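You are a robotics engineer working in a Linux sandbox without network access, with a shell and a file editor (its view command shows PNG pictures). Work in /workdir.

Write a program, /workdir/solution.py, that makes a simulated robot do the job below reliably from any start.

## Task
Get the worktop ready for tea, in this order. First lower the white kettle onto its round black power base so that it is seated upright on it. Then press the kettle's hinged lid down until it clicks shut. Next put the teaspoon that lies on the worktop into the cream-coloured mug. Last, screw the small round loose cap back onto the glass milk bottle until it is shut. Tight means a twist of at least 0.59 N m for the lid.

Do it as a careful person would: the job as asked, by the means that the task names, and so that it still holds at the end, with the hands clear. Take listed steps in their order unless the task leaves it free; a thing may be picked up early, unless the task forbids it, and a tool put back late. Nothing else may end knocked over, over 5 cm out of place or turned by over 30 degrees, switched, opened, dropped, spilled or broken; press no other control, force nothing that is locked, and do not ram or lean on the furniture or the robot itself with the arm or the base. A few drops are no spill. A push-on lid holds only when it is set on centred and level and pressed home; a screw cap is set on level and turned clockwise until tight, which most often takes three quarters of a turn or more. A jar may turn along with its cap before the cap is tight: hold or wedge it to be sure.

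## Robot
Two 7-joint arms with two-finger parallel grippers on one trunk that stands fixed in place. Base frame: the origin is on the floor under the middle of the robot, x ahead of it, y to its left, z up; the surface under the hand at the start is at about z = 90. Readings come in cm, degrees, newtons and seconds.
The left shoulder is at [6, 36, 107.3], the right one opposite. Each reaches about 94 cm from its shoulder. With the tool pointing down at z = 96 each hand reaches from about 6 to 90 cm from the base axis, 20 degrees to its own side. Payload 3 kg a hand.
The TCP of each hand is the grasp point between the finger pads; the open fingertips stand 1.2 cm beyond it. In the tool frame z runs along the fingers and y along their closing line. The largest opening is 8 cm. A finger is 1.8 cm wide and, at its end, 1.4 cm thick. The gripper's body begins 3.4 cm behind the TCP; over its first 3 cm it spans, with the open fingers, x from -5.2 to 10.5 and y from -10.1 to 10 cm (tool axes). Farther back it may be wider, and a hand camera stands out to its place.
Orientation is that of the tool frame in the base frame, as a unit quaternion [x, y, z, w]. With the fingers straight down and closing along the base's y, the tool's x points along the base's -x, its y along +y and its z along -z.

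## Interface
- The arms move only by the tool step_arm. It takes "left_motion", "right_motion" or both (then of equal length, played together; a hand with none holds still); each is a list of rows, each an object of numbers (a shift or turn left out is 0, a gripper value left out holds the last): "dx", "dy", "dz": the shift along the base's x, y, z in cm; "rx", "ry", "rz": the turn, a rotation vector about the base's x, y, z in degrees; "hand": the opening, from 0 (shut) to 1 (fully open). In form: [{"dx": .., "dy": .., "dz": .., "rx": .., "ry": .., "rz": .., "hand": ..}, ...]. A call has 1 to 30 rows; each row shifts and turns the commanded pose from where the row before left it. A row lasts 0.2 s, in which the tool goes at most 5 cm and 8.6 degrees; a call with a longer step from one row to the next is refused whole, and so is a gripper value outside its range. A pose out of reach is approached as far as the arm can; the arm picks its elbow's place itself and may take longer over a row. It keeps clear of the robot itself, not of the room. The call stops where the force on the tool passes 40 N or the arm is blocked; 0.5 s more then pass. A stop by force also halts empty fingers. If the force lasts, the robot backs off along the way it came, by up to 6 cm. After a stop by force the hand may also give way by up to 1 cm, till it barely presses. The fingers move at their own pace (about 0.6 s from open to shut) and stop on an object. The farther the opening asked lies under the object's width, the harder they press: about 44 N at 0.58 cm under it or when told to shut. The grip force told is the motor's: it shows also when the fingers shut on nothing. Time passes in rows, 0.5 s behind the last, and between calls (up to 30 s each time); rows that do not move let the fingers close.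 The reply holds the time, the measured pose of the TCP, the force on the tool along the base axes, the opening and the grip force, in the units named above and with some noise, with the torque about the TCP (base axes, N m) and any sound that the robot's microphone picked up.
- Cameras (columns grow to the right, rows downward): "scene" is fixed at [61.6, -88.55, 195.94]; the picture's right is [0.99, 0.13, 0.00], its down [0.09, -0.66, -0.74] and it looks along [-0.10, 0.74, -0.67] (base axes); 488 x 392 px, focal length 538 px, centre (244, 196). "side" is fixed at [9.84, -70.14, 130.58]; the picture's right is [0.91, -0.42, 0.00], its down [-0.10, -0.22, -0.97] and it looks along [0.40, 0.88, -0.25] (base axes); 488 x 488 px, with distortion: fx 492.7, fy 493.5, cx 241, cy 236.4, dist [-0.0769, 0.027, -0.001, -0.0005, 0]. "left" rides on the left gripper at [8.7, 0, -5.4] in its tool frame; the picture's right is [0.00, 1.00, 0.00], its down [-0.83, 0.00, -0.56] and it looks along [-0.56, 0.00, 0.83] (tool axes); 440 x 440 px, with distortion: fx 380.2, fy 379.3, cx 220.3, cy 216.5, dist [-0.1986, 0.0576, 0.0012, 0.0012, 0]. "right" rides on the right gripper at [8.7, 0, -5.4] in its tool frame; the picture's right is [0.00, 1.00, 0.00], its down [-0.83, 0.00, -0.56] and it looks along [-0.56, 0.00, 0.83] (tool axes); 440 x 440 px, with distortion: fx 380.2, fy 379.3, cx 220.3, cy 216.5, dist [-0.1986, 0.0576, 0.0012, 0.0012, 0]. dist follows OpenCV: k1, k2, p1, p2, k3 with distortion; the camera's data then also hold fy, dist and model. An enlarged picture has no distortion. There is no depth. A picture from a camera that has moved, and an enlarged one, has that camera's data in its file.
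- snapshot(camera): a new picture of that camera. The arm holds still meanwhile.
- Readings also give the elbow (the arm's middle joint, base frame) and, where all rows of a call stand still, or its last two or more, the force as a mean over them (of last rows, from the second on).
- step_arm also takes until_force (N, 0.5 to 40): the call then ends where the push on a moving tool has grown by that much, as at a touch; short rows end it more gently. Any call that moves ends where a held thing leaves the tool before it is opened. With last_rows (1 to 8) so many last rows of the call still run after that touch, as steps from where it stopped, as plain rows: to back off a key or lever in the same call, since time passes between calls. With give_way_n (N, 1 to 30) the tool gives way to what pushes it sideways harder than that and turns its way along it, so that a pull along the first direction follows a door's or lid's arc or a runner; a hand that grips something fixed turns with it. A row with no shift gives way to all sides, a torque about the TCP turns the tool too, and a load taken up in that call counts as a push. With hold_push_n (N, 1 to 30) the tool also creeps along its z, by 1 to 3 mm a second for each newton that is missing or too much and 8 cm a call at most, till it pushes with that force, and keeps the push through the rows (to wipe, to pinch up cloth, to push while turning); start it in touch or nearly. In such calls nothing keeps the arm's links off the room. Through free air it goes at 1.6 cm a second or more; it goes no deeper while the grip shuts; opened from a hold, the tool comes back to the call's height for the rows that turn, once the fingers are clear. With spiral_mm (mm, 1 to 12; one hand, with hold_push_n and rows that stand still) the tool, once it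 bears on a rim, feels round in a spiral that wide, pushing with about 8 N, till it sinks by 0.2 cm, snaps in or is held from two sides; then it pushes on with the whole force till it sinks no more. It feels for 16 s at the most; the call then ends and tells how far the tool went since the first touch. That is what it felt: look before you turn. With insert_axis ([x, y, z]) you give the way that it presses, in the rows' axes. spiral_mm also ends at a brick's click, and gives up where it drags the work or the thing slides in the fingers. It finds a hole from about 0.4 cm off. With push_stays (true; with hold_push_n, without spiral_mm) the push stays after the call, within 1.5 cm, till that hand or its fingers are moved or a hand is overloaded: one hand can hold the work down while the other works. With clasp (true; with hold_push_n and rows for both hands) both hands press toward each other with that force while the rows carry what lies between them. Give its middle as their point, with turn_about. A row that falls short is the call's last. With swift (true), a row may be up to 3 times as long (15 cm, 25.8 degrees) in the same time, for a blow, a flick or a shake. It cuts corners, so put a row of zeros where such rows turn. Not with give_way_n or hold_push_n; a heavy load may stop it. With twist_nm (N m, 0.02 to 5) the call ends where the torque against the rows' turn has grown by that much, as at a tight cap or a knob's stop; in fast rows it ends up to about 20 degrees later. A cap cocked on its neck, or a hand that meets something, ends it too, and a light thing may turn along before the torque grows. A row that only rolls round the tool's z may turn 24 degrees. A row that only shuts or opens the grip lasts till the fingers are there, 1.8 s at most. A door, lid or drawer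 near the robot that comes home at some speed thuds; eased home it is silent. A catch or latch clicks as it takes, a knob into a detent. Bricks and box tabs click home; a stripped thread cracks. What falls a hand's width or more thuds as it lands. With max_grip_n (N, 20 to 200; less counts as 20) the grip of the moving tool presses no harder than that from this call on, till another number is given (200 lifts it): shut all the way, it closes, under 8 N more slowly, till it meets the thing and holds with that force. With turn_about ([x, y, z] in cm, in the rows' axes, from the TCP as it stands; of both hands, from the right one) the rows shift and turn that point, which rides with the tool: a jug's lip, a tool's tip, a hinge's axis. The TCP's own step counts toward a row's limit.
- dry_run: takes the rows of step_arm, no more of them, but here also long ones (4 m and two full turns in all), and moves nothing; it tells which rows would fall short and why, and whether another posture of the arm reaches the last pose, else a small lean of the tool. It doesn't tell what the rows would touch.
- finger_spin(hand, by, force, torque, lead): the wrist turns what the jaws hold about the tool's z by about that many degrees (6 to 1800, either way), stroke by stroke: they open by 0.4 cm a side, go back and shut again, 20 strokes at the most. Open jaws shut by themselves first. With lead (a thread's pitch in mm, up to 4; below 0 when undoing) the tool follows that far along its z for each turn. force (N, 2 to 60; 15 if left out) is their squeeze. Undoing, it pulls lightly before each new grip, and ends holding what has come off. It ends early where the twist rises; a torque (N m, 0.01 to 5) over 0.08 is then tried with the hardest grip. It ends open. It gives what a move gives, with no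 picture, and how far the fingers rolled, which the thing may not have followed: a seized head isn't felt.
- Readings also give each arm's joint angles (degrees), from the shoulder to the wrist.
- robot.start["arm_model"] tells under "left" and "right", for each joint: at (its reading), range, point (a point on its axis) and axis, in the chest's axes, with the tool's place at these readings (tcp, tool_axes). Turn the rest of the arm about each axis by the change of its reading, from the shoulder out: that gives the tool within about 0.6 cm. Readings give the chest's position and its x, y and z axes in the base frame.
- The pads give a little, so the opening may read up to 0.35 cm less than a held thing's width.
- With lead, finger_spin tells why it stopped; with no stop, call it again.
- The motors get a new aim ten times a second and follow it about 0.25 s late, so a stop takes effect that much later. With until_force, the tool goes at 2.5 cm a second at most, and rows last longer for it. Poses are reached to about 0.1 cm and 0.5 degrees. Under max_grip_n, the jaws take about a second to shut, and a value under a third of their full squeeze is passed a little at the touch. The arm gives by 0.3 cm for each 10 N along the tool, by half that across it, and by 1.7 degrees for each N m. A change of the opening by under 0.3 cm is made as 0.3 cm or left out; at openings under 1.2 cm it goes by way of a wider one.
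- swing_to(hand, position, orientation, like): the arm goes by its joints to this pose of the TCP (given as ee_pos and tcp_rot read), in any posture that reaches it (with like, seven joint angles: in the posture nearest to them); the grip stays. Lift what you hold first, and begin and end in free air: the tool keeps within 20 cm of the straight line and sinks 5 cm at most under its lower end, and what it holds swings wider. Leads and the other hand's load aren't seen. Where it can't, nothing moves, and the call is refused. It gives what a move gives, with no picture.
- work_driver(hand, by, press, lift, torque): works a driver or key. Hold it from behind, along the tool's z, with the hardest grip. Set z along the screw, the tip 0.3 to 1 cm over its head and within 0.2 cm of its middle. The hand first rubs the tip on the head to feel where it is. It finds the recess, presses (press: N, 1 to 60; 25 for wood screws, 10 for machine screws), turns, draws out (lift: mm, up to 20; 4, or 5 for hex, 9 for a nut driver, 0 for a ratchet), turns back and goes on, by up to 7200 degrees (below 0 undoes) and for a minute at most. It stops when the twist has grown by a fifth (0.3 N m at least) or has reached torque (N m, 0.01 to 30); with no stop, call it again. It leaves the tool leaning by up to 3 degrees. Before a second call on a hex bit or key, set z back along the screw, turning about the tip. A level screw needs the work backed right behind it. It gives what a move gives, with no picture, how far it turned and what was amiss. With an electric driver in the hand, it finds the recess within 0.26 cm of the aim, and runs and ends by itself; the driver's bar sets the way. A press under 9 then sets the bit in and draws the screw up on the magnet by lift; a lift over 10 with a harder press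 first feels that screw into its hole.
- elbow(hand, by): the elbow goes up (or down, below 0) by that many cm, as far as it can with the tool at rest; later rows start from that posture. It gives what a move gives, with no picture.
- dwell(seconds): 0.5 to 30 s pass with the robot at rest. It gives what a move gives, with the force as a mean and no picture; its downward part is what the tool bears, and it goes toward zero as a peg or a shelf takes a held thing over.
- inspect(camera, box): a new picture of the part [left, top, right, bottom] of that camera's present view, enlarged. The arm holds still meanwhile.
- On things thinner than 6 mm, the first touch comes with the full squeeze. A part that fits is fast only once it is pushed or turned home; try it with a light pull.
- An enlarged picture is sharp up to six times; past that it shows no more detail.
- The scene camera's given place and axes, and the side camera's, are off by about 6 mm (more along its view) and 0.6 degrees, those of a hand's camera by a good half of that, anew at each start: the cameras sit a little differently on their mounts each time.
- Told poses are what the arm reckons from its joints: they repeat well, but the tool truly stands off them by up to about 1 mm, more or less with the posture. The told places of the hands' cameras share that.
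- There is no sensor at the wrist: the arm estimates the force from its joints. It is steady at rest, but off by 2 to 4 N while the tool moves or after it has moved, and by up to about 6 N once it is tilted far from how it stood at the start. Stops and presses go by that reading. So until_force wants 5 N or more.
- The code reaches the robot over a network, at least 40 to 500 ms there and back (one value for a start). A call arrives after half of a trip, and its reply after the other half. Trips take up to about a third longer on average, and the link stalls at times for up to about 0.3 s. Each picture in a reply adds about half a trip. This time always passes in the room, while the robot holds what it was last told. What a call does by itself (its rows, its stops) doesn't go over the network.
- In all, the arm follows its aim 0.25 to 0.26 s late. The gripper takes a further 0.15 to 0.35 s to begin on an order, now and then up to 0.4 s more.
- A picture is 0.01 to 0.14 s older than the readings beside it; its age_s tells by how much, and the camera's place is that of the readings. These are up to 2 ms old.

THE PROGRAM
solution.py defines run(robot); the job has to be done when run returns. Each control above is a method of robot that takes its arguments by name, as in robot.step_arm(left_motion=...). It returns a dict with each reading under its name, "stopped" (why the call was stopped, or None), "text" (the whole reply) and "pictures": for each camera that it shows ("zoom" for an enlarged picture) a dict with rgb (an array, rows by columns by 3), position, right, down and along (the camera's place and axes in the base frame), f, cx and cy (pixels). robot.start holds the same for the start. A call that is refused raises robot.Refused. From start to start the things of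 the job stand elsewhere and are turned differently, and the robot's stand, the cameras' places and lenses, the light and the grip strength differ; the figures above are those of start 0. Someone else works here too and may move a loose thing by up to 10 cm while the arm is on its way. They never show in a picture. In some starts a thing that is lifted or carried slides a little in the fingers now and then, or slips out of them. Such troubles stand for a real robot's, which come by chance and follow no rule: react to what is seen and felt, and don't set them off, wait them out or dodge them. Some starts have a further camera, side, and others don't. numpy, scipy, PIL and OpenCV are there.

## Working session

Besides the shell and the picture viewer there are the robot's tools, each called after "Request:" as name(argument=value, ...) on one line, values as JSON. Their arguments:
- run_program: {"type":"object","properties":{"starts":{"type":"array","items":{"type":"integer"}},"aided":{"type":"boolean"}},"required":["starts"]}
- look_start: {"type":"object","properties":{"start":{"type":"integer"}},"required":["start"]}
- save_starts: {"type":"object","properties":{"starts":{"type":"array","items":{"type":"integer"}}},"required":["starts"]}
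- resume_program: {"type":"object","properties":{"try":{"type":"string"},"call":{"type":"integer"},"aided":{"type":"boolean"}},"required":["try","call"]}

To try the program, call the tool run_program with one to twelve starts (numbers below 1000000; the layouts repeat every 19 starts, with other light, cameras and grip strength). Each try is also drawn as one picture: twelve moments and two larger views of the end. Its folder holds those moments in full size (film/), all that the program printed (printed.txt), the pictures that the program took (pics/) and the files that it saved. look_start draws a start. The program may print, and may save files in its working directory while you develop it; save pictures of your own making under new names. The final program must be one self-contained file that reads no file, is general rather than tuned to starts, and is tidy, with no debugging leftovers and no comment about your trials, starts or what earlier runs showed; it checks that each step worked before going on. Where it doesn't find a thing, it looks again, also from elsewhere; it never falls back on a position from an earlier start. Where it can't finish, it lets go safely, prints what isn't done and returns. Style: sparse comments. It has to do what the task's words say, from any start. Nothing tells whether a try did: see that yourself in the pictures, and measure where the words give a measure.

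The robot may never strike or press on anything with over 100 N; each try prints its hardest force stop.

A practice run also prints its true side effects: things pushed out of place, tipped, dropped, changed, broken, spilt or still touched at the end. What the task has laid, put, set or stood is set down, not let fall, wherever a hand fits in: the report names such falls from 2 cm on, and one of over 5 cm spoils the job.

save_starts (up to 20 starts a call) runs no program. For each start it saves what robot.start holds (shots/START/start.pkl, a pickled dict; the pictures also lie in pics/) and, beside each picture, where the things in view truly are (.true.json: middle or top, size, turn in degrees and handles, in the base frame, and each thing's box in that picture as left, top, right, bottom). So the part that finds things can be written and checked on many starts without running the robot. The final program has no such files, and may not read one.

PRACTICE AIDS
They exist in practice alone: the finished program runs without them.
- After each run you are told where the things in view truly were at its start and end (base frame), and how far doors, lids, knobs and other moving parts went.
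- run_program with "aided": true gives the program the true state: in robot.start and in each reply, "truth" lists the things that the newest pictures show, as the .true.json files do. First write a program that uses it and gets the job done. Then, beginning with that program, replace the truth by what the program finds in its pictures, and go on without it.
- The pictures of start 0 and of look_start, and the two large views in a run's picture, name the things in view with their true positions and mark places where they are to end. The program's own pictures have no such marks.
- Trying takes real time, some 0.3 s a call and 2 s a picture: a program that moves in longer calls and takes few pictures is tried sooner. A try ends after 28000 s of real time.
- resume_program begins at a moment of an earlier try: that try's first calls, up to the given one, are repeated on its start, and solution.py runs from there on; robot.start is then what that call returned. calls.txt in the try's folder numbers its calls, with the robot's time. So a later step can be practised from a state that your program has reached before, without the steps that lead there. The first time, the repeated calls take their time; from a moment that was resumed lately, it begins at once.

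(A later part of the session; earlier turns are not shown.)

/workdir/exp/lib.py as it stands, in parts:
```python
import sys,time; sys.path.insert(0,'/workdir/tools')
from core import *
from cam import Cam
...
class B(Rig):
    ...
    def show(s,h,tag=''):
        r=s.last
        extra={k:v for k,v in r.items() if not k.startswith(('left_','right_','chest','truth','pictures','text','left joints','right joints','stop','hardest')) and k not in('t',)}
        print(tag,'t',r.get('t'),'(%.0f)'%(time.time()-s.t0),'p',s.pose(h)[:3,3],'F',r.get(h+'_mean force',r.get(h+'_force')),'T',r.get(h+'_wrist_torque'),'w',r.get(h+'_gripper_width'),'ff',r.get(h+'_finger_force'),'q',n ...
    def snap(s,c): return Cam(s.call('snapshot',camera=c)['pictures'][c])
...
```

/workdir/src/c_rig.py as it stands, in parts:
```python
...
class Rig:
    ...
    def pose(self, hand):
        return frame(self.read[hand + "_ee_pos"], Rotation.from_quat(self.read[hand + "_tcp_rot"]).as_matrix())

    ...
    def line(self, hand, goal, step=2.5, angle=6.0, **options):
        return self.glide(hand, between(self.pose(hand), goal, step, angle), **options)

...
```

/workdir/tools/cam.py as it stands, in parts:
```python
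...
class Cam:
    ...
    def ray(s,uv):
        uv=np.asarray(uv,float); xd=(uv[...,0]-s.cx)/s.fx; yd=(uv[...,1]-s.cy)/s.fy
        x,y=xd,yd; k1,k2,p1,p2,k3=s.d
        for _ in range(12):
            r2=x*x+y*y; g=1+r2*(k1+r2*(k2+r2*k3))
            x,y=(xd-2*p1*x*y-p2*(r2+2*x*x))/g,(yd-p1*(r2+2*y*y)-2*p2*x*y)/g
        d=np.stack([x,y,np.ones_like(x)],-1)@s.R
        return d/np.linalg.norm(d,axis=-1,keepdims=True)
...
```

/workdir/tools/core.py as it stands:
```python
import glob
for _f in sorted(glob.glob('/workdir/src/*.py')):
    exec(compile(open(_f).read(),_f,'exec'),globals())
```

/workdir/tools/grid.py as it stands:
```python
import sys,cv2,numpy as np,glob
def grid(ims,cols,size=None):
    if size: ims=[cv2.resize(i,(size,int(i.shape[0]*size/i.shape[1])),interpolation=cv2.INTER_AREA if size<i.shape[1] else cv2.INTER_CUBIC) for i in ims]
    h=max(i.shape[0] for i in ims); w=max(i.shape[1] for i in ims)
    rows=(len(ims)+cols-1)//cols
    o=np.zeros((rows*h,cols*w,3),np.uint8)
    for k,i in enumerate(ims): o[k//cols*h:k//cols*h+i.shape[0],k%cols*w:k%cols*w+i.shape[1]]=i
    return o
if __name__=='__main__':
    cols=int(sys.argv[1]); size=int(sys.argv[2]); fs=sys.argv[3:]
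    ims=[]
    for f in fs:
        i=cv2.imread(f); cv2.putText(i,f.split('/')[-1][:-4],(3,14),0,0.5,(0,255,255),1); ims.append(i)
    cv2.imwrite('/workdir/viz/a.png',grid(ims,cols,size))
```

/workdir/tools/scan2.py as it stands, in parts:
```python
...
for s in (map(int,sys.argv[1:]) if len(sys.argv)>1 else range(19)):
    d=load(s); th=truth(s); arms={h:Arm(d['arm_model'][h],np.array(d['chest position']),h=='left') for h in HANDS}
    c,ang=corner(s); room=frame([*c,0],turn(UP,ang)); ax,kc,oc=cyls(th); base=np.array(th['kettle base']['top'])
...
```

View /workdir/viz/a.png

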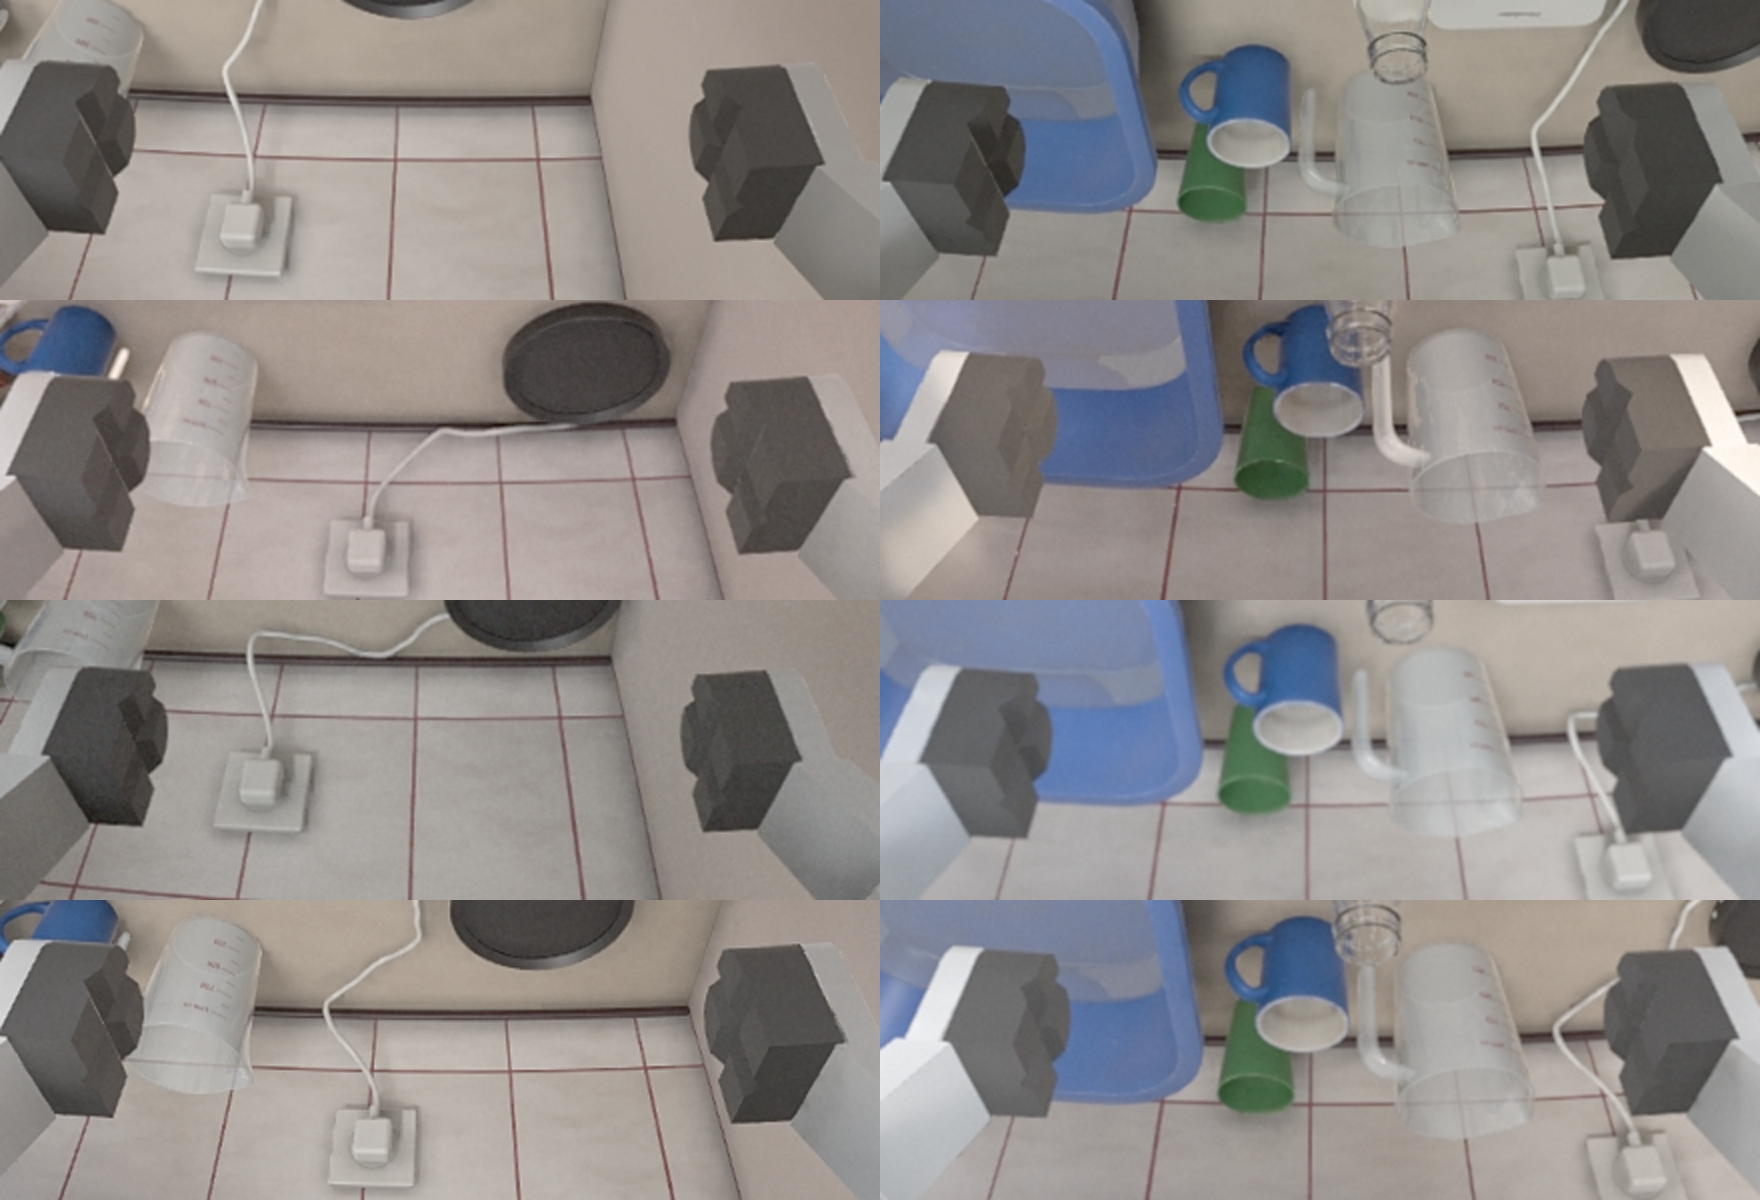

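```bash
cd /workdir; mkdir -p old; cp -r src old/src1; sed -i 's#/workdir/src/#/workdir/old/src1/#' tools/core.py; cp tools/core.py tools/core1.py; sed -i 's/from core import/from core1 import/' exp/lib.py; sed -i 's#/workdir/old/src1/#/workdir/src/#' tools/core.py
cat > src/a_head.py <<'EOF'
"""Tea things: seat the kettle, shut its lid, put the teaspoon in the mug, cap the milk bottle.

Lengths are in cm, angles in degrees, forces in N. Poses are 4 x 4 matrices in the robot's base
frame, and most helpers take whole batches of them.
"""
import itertools
from collections import namedtuple

import cv2
import numpy as np
from numpy.linalg import inv
from scipy import ndimage
from scipy.spatial.transform import Rotation

TOP = 90.0
AHEAD, LEFT, UP = np.eye(3)
HANDS = ("left", "right")
RNG = np.random.default_rng(1)


class Trouble(Exception):
    """A step did not go as planned."""


# ---------------------------------------------------------------- geometry

def norm(v):
    return np.sqrt(np.einsum("...i,...i", v, v))


def unit(v):
    v = np.asarray(v, float)
    return v / np.maximum(norm(v), 1e-9)[..., None]


def xyz(x, y, z):
    return np.stack(np.broadcast_arrays(x, y, z), -1).astype(float)


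def heading(angle):
    return xyz(np.cos(np.radians(angle)), np.sin(np.radians(angle)), 0)


def bearing(v):
    return np.degrees(np.arctan2(v[..., 1], v[..., 0]))


def wrap(angle):
    return (angle + 180.0) % 360.0 - 180.0


def level(v, z=0.0):
    return xyz(v[..., 0], v[..., 1], z)


def spin(vector):
    """Rotation matrix of a rotation vector."""
    angle = np.radians(norm(vector))[..., None, None]
    cross = np.cross(np.eye(3), unit(vector)[..., None, :])
    return np.eye(3) + np.sin(angle) * cross + (1 - np.cos(angle)) * (cross @ cross)


def turn(axis, angle):
    return spin(np.asarray(angle, float)[..., None] * axis)


def turn_between(a, b):
    """Rotation vector that takes the orientation of pose a to that of pose b."""
    m = b[..., :3, :3] @ np.swapaxes(a[..., :3, :3], -1, -2)
    sine = xyz(m[..., 2, 1] - m[..., 1, 2], m[..., 0, 2] - m[..., 2, 0], m[..., 1, 0] - m[..., 0, 1])
    return unit(sine) * np.degrees(np.arctan2(norm(sine), np.einsum("...ii", m) - 1))[..., None]


def frame(position=(0, 0, 0), axes=np.eye(3)):
    T = np.zeros(np.broadcast_shapes(np.shape(position)[:-1], axes.shape[:-2]) + (4, 4))
    T[..., :3, :3], T[..., :3, 3], T[..., 3, 3] = axes, position, 1
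    return T


def upright(position, yaw=0.0):
    return frame(position, turn(UP, yaw))


def place(T):
    return T[..., :3, 3]


def yaw_of(T):
    return bearing(T[..., :3, 0])


def apply(T, points):
    """Points (..., n, 3) or one point, taken out of the frames T."""
    points = np.asarray(points, float)
    moved = points @ np.swapaxes(T[..., :3, :3], -1, -2)
    return moved + (place(T) if points.ndim == 1 else place(T)[..., None, :])


def shifted(T, by):
    return frame(place(T) + by, T[..., :3, :3])


def lifted(T, height):
    return shifted(T, xyz(0, 0, height))


def backed(T, distance):
    return shifted(T, -np.asarray(distance)[..., None] * T[..., :3, 2])


def tool_pose(position, azimuth, lean=0.0, roll=0.0):
    """Fingers lean from straight down toward the azimuth; at roll 0 the camera is on the underside."""
    return frame(position, turn(UP, azimuth) @ turn(LEFT, 180 - np.asarray(lean)) @ turn(UP, roll))


def blend(a, b, count):
    """Poses (..., count, 4, 4) on the straight way from a, which is left out, to b."""
    part = np.arange(1, count + 1)[:, None] / count
    return frame(place(a)[..., None, :] + part * (place(b) - place(a))[..., None, :],
                 spin(part * turn_between(a, b)[..., None, :]) @ a[..., None, :3, :3])


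def chain(first, *legs):
    """A path from the first pose through legs (pose, count of steps)."""
    parts = [first[..., None, :, :]]
    for goal, count in legs:
        parts.append(blend(parts[-1][..., -1, :, :], goal, count))
    batch = np.broadcast_shapes(*(part.shape[:-3] for part in parts))
    return np.concatenate([np.broadcast_to(part, batch + part.shape[-3:]) for part in parts], -3)


def resample(path, step, angle, ease=0):
    """Poses along a path, at most step and angle apart, with some slower ones at either end."""
    shifts, turns = np.diff(place(path), axis=0), turn_between(path[:-1], path[1:])
    marks = np.r_[0, np.cumsum(np.maximum(norm(shifts) / step, norm(turns) / angle) + 1e-6)]
    rows = np.arange(int(np.ceil(marks[-1])) + ease)
    speed = np.minimum(np.minimum(rows + 1, len(rows) - rows), ease + 1)
    at = np.interp(np.cumsum(speed) / speed.sum() * marks[-1], marks, np.arange(len(marks)))
    leg = np.minimum(at.astype(int), len(shifts) - 1)
    part = (at - leg)[:, None]
    return frame(place(path)[leg] + part * shifts[leg], spin(part * turns[leg]) @ path[leg, :3, :3])


def spacing(a, b):
    """Distances between all points of a and all points of b."""
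    square = (a * a).sum(-1)[..., None] + (b * b).sum(-1)[..., None, :] - 2 * a @ np.swapaxes(b, -1, -2)
    return np.sqrt(np.maximum(square, 0))


def polyline(corners, step):
    """Evenly spread points along a line through the corners; further columns are interpolated too."""
    corners = np.array(corners, float)
    marks = np.r_[0, np.cumsum(norm(np.diff(corners[:, :3], axis=0)))]
    at = np.linspace(0, marks[-1], int(marks[-1] / step) + 2)
    return np.stack([np.interp(at, marks, column) for column in corners.T], -1)


def draw(low, high, count):
    return RNG.uniform(low, high, count)
EOF
cat > src/d_picture.py <<'EOF'


# ---------------------------------------------------------------- pictures

def sample(image, pixels):
    """Bilinear values of an image at pixels (..., 2)."""
    flat = pixels.reshape(-1, 2).astype(np.float32)
    padded = np.resize(flat, (-(-len(flat) // 256), 256, 2))
    values = cv2.remap(image, padded, None, cv2.INTER_LINEAR, borderMode=cv2.BORDER_REPLICATE)
    return values.reshape((-1,) + image.shape[2:])[:len(flat)].reshape(pixels.shape[:-1] + image.shape[2:])


def blur(image, sigma):
    return cv2.GaussianBlur(image, (0, 0), sigma)


def tensor(tones, sigma):
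    """Squared gradients (xx, xy, yy) of an image, summed over its channels."""
    smooth = blur(tones, sigma)
    gx, gy = (cv2.Scharr(smooth, cv2.CV_32F, *order, scale=sigma / 32) for order in ((1, 0), (0, 1)))
    return np.stack([(gx * gx).sum(-1), (gx * gy).sum(-1), (gy * gy).sum(-1)], -1)


class Picture:
    """A picture with its camera; tones are log brightness, redness and blueness."""

    def __init__(self, data, correction=np.eye(4)):
        axes = Rotation.from_matrix(np.array([data["right"], data["down"], data["along"]]).T).as_matrix()
        self.pose = frame(data["position"], axes) @ correction
        self.focal = np.array([data["f"], data.get("fy", data["f"])])
        self.centre = np.array([data["cx"], data["cy"]])
        self.lens = data.get("dist", [0.0] * 5)
        red, green, blue = np.log(np.moveaxis(data["rgb"], -1, 0).astype(np.float32) + 12)
        self.tones = np.stack([(red + 2 * green + blue) / 4, red - green, blue - (red + green) / 2], -1)
        self.size = np.array(self.tones.shape[1::-1])
        self.tensors = {}

    def project(self, points):
        """Pixels of points, and which of them are in the frame."""
        local = (points - place(self.pose)) @ self.pose[:3, :3]
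        depth = np.maximum(local[..., 2], 0.01)
        x, y = local[..., 0] / depth, local[..., 1] / depth
        k1, k2, p1, p2, k3 = self.lens
        r2 = np.minimum(x * x + y * y, 1.5)
        gain = 1 + r2 * (k1 + r2 * (k2 + r2 * k3))
        pixels = np.stack([x * gain + 2 * p1 * x * y + p2 * (r2 + 2 * x * x),
                           y * gain + 2 * p2 * x * y + p1 * (r2 + 2 * y * y)], -1) * self.focal + self.centre
        return np.clip(pixels, -999, 1999), (depth > 1) & ((pixels > 2) & (pixels < self.size - 3)).all(-1)

    def edges(self, points, tangents, sigma):
        """Squared gradient across and along curves at their points, and which points are in the frame."""
        if sigma not in self.tensors:
            self.tensors[sigma] = tensor(self.tones, sigma)
        pixels, inside = self.project(points)
        u, v = np.moveaxis(unit(self.project(points + 0.05 * tangents)[0] - pixels), -1, 0)
        xx, xy, yy = np.moveaxis(sample(self.tensors[sigma], pixels), -1, 0)
        along = np.maximum(xx * u * u + 2 * xy * u * v + yy * v * v, 0)
        return np.maximum(xx + yy - along, 0), along, inside
EOF
cat > tools/vz.py <<'EOF'
import sys; sys.path.insert(0,'/workdir/tools')
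from core import *
from grid import grid
import pickle,json,glob,time
np.set_printoptions(precision=2,suppress=True,linewidth=200)
def load(s): return pickle.load(open(f'/workdir/shots/{s}/start.pkl','rb'))
def truth(s):
    th={}
    for f in glob.glob(f'/workdir/shots/{s}/pics/*.true.json'):
        for t in json.load(open(f))['things']: th[t['name']]=t
    return th
def raw(path):
    p=json.load(open(path[:-4]+'.json')); p['rgb']=cv2.imread(path)[:,:,::-1].copy(); return p
def bright(rgb,g=.65): return (255*(rgb[:,:,::-1]/255.)**g).astype(np.uint8).copy()
def overlay(rgb,pix,k=2,col=(0,255,0),im=None):
    if im is None: im=cv2.resize(bright(rgb),None,fx=k,fy=k,interpolation=cv2.INTER_CUBIC)
    for u in pix.reshape(-1,2): cv2.circle(im,tuple(((u+.5)*k*16-8).astype(int).tolist()),8,col,-1,cv2.LINE_AA,4)
    return im
def save(ims,cols,size=None,name='a'): cv2.imwrite(f'/workdir/viz/{name}.png',grid(ims,cols,size))
TIMER={0:(69,48),1:(69,53),2:(64,58),3:(69,53),4:(64,48),6:(69,48),7:(74,48),8:(69,53),9:(69,53),10:(69,48),11:(74,48),12:(74,53),13:(74,48),14:(69,53),16:(64,48),17:(64,48),18:(69,53)}
def true_room(s):
    s%=19
    return upright([44,124.2,90],45) if s in(5,15) else upright([TIMER[s][0]+40.5,TIMER[s][1]+7.5,90],0)
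EOF
python3 - <<'EOF'
import sys; sys.path.insert(0,'/workdir/tools')
from vz import *
d=load(2); p=d['pictures']['right']; print({k:v for k,v in p.items() if k!='rgb'})
# finger as seen on the plane x=0.9 and zoomed
im=cv2.resize(bright(p['rgb'][305:435,340:440]),None,fx=8,fy=8,interpolation=cv2.INTER_CUBIC)
for a in range(340,440,10): cv2.putText(im,str(a),((a-340)*8,12),0,.4,(0,255,255)); cv2.line(im,((a-340)*8+4,0),((a-340)*8+4,2000),(0,160,160))
for a in range(310,435,10): cv2.putText(im,str(a),(0,(a-305)*8),0,.4,(0,255,255)); cv2.line(im,(0,(a-305)*8+4),(2000,(a-305)*8+4),(0,160,160))
cv2.imwrite('viz/a.png',im)
EOF
```

```text
{'position': array([ 32.37,   1.35, 139.67]), 'right': array([-0.,  1., -0.]), 'down': array([0.83, 0.  , 0.56]), 'along': array([ 0.56, -0.  , -0.83]), 'f': 380.2, 'cx': 220.3, 'cy': 216.5, 'fy': 379.3, 'dist': array([-0.2 ,  0.06,  0.  ,  0.  ,  0.  ]), 'model': 'radial', 'age_s': 0.026}
```

View /workdir/viz/a.png

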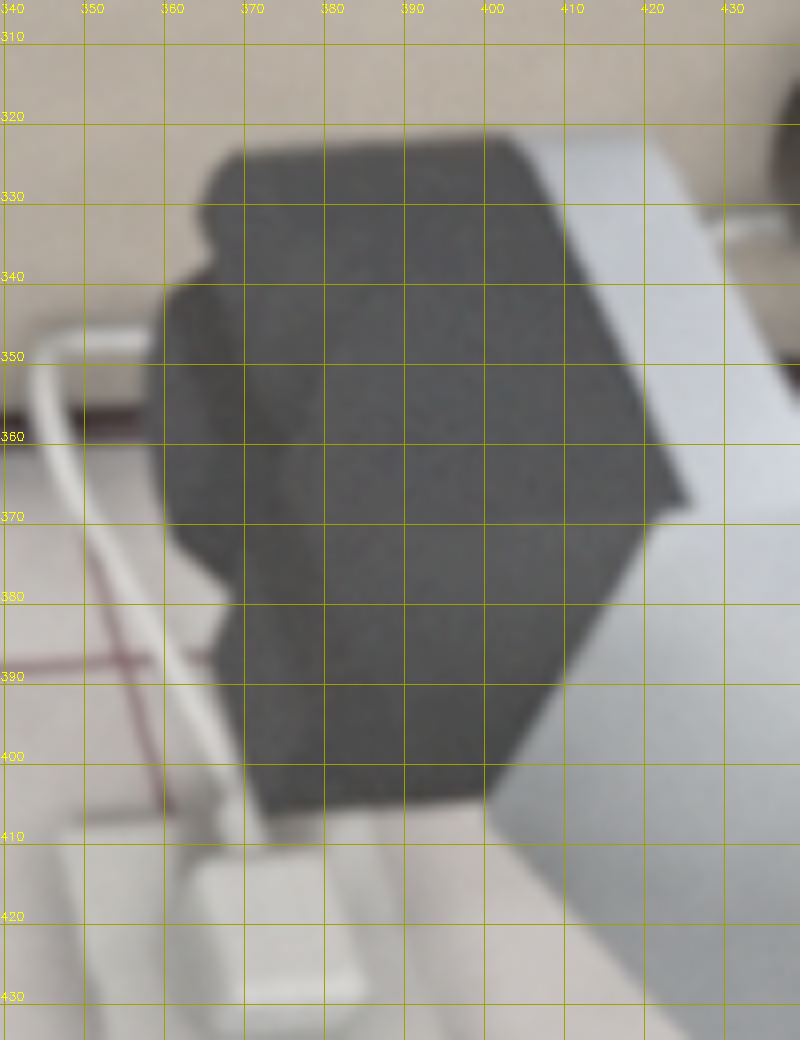

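```bash
cd /workdir; cat > tools/fing.py <<'EOF'
import sys; sys.path.insert(0,'/workdir/tools')
from vz import *
from cam import Cam
from scipy.optimize import minimize
def tool(d,h): return frame(d[h+'_ee_pos'],Rotation.from_quat(d[h+'_tcp_rot']).as_matrix())
D=[load(s) for s in range(20)]
Ms=np.array([inv(tool(d,h))@Picture(d['pictures'][h]).pose for d in D for h in HANDS])
M=frame(place(Ms).mean(0),Rotation.from_matrix(Ms[:,:3,:3]).mean().as_matrix()); print(M.round(4),place(Ms)[0::2].std(0),place(Ms)[1::2].std(0),place(Ms)[0::2].mean(0),place(Ms)[1::2].mean(0))
d=D[2]; c=Cam(d['pictures']['right']); c.pos=place(M); c.R=M[:3,:3].T
px=[(369,323.5,.87),(403,321.3,.87),(406,324,.87),(426,368,.87),(421,369.5,.8),(400.5,404.5,-.87),(400,404.5,-.87),(372.5,406.5,-.87),(372.5,406.5,-.87),(366,386.5,-.87),(360.5,369,-.5),(357.7,357,0),(357.7,352,0.1),(360.5,342,.4)]
V=[]
for u,v,x in px:
    r=c.ray([u,v]); V.append(c.pos+r*(x-c.pos[0])/r[0])
V=np.array(V).reshape(-1,2,3); print(V)
pics=[]
for d in D:
    for h in HANDS:
        p=Picture(d['pictures'][h]); p.pose=M; p.w=d[h+'_gripper_width']; pics.append(p)
def pts(V,w):
    P=np.vstack([np.linspace(a,b,int(norm(b-a)/.12)+3)[1:-1] for a,b in V0]) if False else np.vstack([a+(b-a)*np.linspace(.1,.9,n)[:,None] for (a,b),n in zip(V,N)])
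    T=np.vstack([np.tile(unit(b-a),(n,1)) for (a,b),n in zip(V,N)])
    P=P+[0,(w-8)/2,0]; m=[1,-1,1]
    return np.vstack([P,P*m]),np.vstack([T,T*m])
N=[int(norm(b-a)/.12)+2 for a,b in V]
def corr(x): return frame(x[...,:3],turn(UP,x[...,3]))
def score(p,V,x,s):
    P,T=pts(V,p.w); W=M@inv(corr(x))@inv(M)
    a,l,ins=p.edges(apply(W,P),T@np.swapaxes(W[...,:3,:3],-1,-2),s)
    return (np.log1p(a/.03**2)*ins).sum(-1)/np.maximum(ins.sum(-1),1)
def fit(p,V):
    x=np.zeros(4)
    for s,st,n in((3,.12,5),(2,.06,2),(1.2,.03,2),(1.2,.015,2),(1.2,.007,2)):
        g=np.array(list(itertools.product(range(-n,n+1),range(-n,n+1),range(-n,n+1,1 if n<3 else 2),(-1,0,1))))*st*[1,1,1.5,6]
        sc=score(p,V,x+g,s); x=x+g[sc.argmax()]
    return x,sc.max()
for it in range(4):
    X=np.array([fit(p,V)[0] for p in pics]); print(it,X.mean(0),X.std(0))
    mean=X.mean(0)*[1,1,1,1]
    # refine segments
    for k in range(len(V)):
        n=unit(np.cross(V[k,1]-V[k,0],V[k].mean(0)-place(M)))
        def f(o):
            W=V.copy(); W[k,0]+=o[0]*n; W[k,1]+=o[1]*n
            return -np.mean([score(p,W,x,1.2) for p,x in zip(pics[::2],X[::2])])
        o=minimize(f,[0,0],method='Nelder-Mead',options=dict(initial_simplex=[[0,0],[.03,0],[0,.03]],xatol=.003,fatol=1)).x
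        V[k,0]+=o[0]*n; V[k,1]+=o[1]*n
    t=M[:3,:3]@(mean[:3]*[0,1,1]); V=V-t
R=[fit(p,V) for p in pics]; X=np.array([r[0] for r in R]); print(X.mean(0),X.std(0),X[0::2].mean(0),X[1::2].mean(0)); print(np.c_[X,[r[1] for r in R]])
print(V.round(3).tolist())
ims=[]
for p,x,(d,h) in list(zip(pics,X,itertools.product(D,HANDS)))[2:18:2]:
    P,T=pts(V,p.w); u,_=p.project(apply(M@inv(corr(x))@inv(M),P)); ims.append(overlay(d['pictures'][h]['rgb'],u)[580:])
save(ims,2)
EOF
time python3 tools/fing.py
```

```text
[[-0.   -0.83 -0.56  8.68]
 [ 1.   -0.   -0.   -0.  ]
 [ 0.   -0.56  0.83 -5.33]
 [ 0.    0.    0.    1.  ]] [0.09 0.07 0.01] [0.03 0.03 0.02] [ 8.69 -0.02 -5.36] [ 8.67  0.01 -5.31]
[[[ 0.87  3.95  1.06]
  [ 0.87  4.95  1.08]]

 [[ 0.87  5.    0.98]
  [ 0.87  5.   -0.43]]

 [[ 0.8   4.9  -0.41]
  [-0.87  4.9  -0.43]]

 [[-0.87  4.89 -0.43]
  [-0.87  4.09 -0.42]]

 [[-0.87  4.09 -0.42]
  [-0.87  4.08  0.21]]

 [[-0.5   3.91  0.55]
  [ 0.    3.73  0.62]]

 [[ 0.1   3.73  0.71]
  [ 0.4   3.76  0.82]]]
0 [-0.01 -0.03  0.08  0.02] [0.21 0.19 0.37 0.23]
1 [-0.01  0.    0.    0.02] [0.21 0.19 0.37 0.22]
2 [-0.01  0.    0.    0.03] [0.21 0.19 0.37 0.22]
3 [-0.01  0.    0.    0.02] [0.21 0.19 0.37 0.22]
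[-0.01 -0.    0.    0.02] [0.21 0.19 0.37 0.22] [0.05 0.01 0.04 0.  ] [-0.07 -0.01 -0.04  0.04]
[[ 0.46  0.06  0.11 -0.14  4.73]
 [ 0.29 -0.16  0.24  0.23  4.74]
 [ 0.19 -0.07  0.26  0.05  4.55]
 [ 0.03  0.01 -0.55 -0.18  4.09]
 [ 0.28 -0.26 -0.8  -0.22  4.78]
 [ 0.01 -0.04 -0.12  0.49  4.39]
 [ 0.27  0.37  0.2  -0.22  4.66]
 [-0.24  0.14 -0.38 -0.05  4.24]
 [ 0.19  0.01 -0.28 -0.23  4.62]
 [ 0.29 -0.11 -0.09 -0.05  4.58]
 [-0.02  0.24  0.22  0.05  4.29]
 [ 0.2  -0.07 -0.41  0.23  3.96]
 [-0.1   0.03 -0.06  0.09  4.98]
 [-0.43  0.24  0.01  0.13  4.32]
 [-0.16  0.2   0.03  0.22  4.12]
 [-0.04  0.04  0.11  0.23  4.69]
 [-0.14 -0.46 -0.02 -0.22  4.79]
 [ 0.01 -0.15 -0.12 -0.14  4.46]
 [ 0.05  0.16  0.18  0.23  4.86]
 [-0.03 -0.37  0.21  0.14  4.28]
 [ 0.04  0.2   0.2  -0.05  4.4 ]
 [ 0.22  0.14 -0.04  0.41  4.1 ]
 [ 0.25  0.27  0.28 -0.14  4.74]
 [-0.3   0.34  0.21 -0.05  4.22]
 [ 0.05  0.2   1.05  0.27  4.42]
 [-0.26  0.   -0.64  0.13  4.69]
 [-0.1   0.06  0.42  0.5   4.72]
 [-0.26 -0.26  0.76  0.05  4.59]
 [ 0.15 -0.12  0.25  0.41  4.82]
 [-0.33 -0.07  0.57 -0.45  4.17]
 [ 0.14 -0.07 -0.1  -0.14  4.65]
 [ 0.07 -0.11 -0.57  0.05  3.97]
 [-0.1  -0.27 -0.32 -0.23  4.59]
 [-0.17 -0.04 -0.11  0.14  4.3 ]
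 [-0.24 -0.11 -0.26  0.    4.56]
 [-0.14 -0.06 -0.29 -0.05  4.34]
 [ 0.12 -0.01 -0.35 -0.22  4.87]
 [-0.26  0.24  0.18 -0.31  4.3 ]
 [-0.24 -0.3  -0.3   0.    4.58]
 [-0.1   0.16  0.33 -0.05  4.32]]
[[[0.899, 3.955, 0.998], [0.901, 4.945, 1.019]], [[0.892, 5.003, 0.904], [0.892, 5.007, -0.507]], [[0.818, 4.909, -0.507], [-0.852, 4.901, -0.509]], [[-0.858, 4.888, -0.52], [-0.853, 4.092, -0.503]], [[-0.866, 4.06, -0.503], [-0.865, 4.048, 0.123]], [[-0.492, 3.889, 0.475], [0.011, 3.707, 0.54]], [[0.116, 3.707, 0.643], [0.416, 3.733, 0.756]]]
real	0m17.971s
user	0m16.737s
sys	0m1.623s
```

View /workdir/viz/a.png

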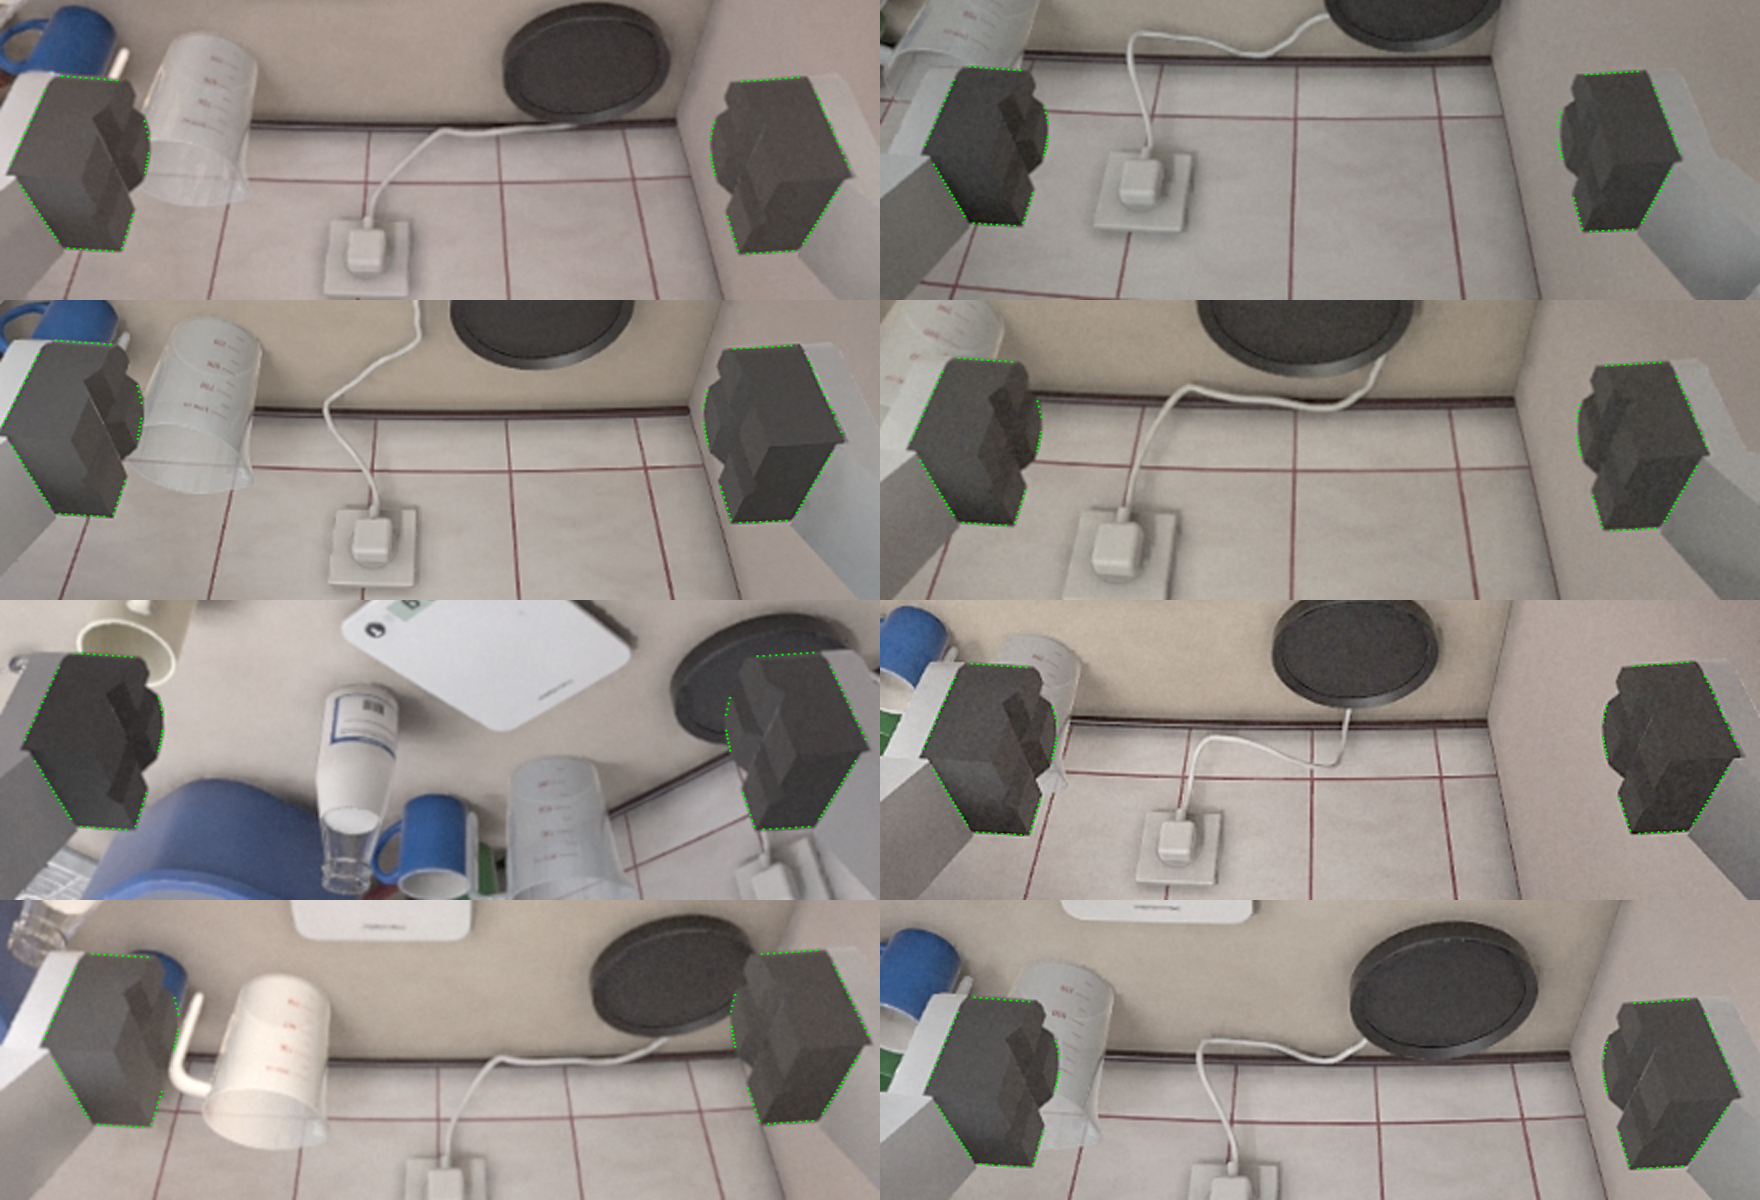

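```bash
cd /workdir; python3 - <<'EOF'
import sys; sys.path.insert(0,'/workdir/tools')
from vz import *
ims=[]
for s in (5,15,9,14,12,7):
  d=load(s); R=true_room(s)
  for h in HANDS:
    p=Picture(d['pictures'][h])
    L=np.vstack([polyline([(0,-130,0),(0,0,0),(-72.5,0,0),(-72.5,-130,0)],2),polyline([(0,0,0),(0,0,30)],2)])
    u,ins=p.project(apply(R,L)); ims.append(overlay(d['pictures'][h]['rgb'],u[ins],1))
save(ims,4)
EOF
```

```text
(no output)
```

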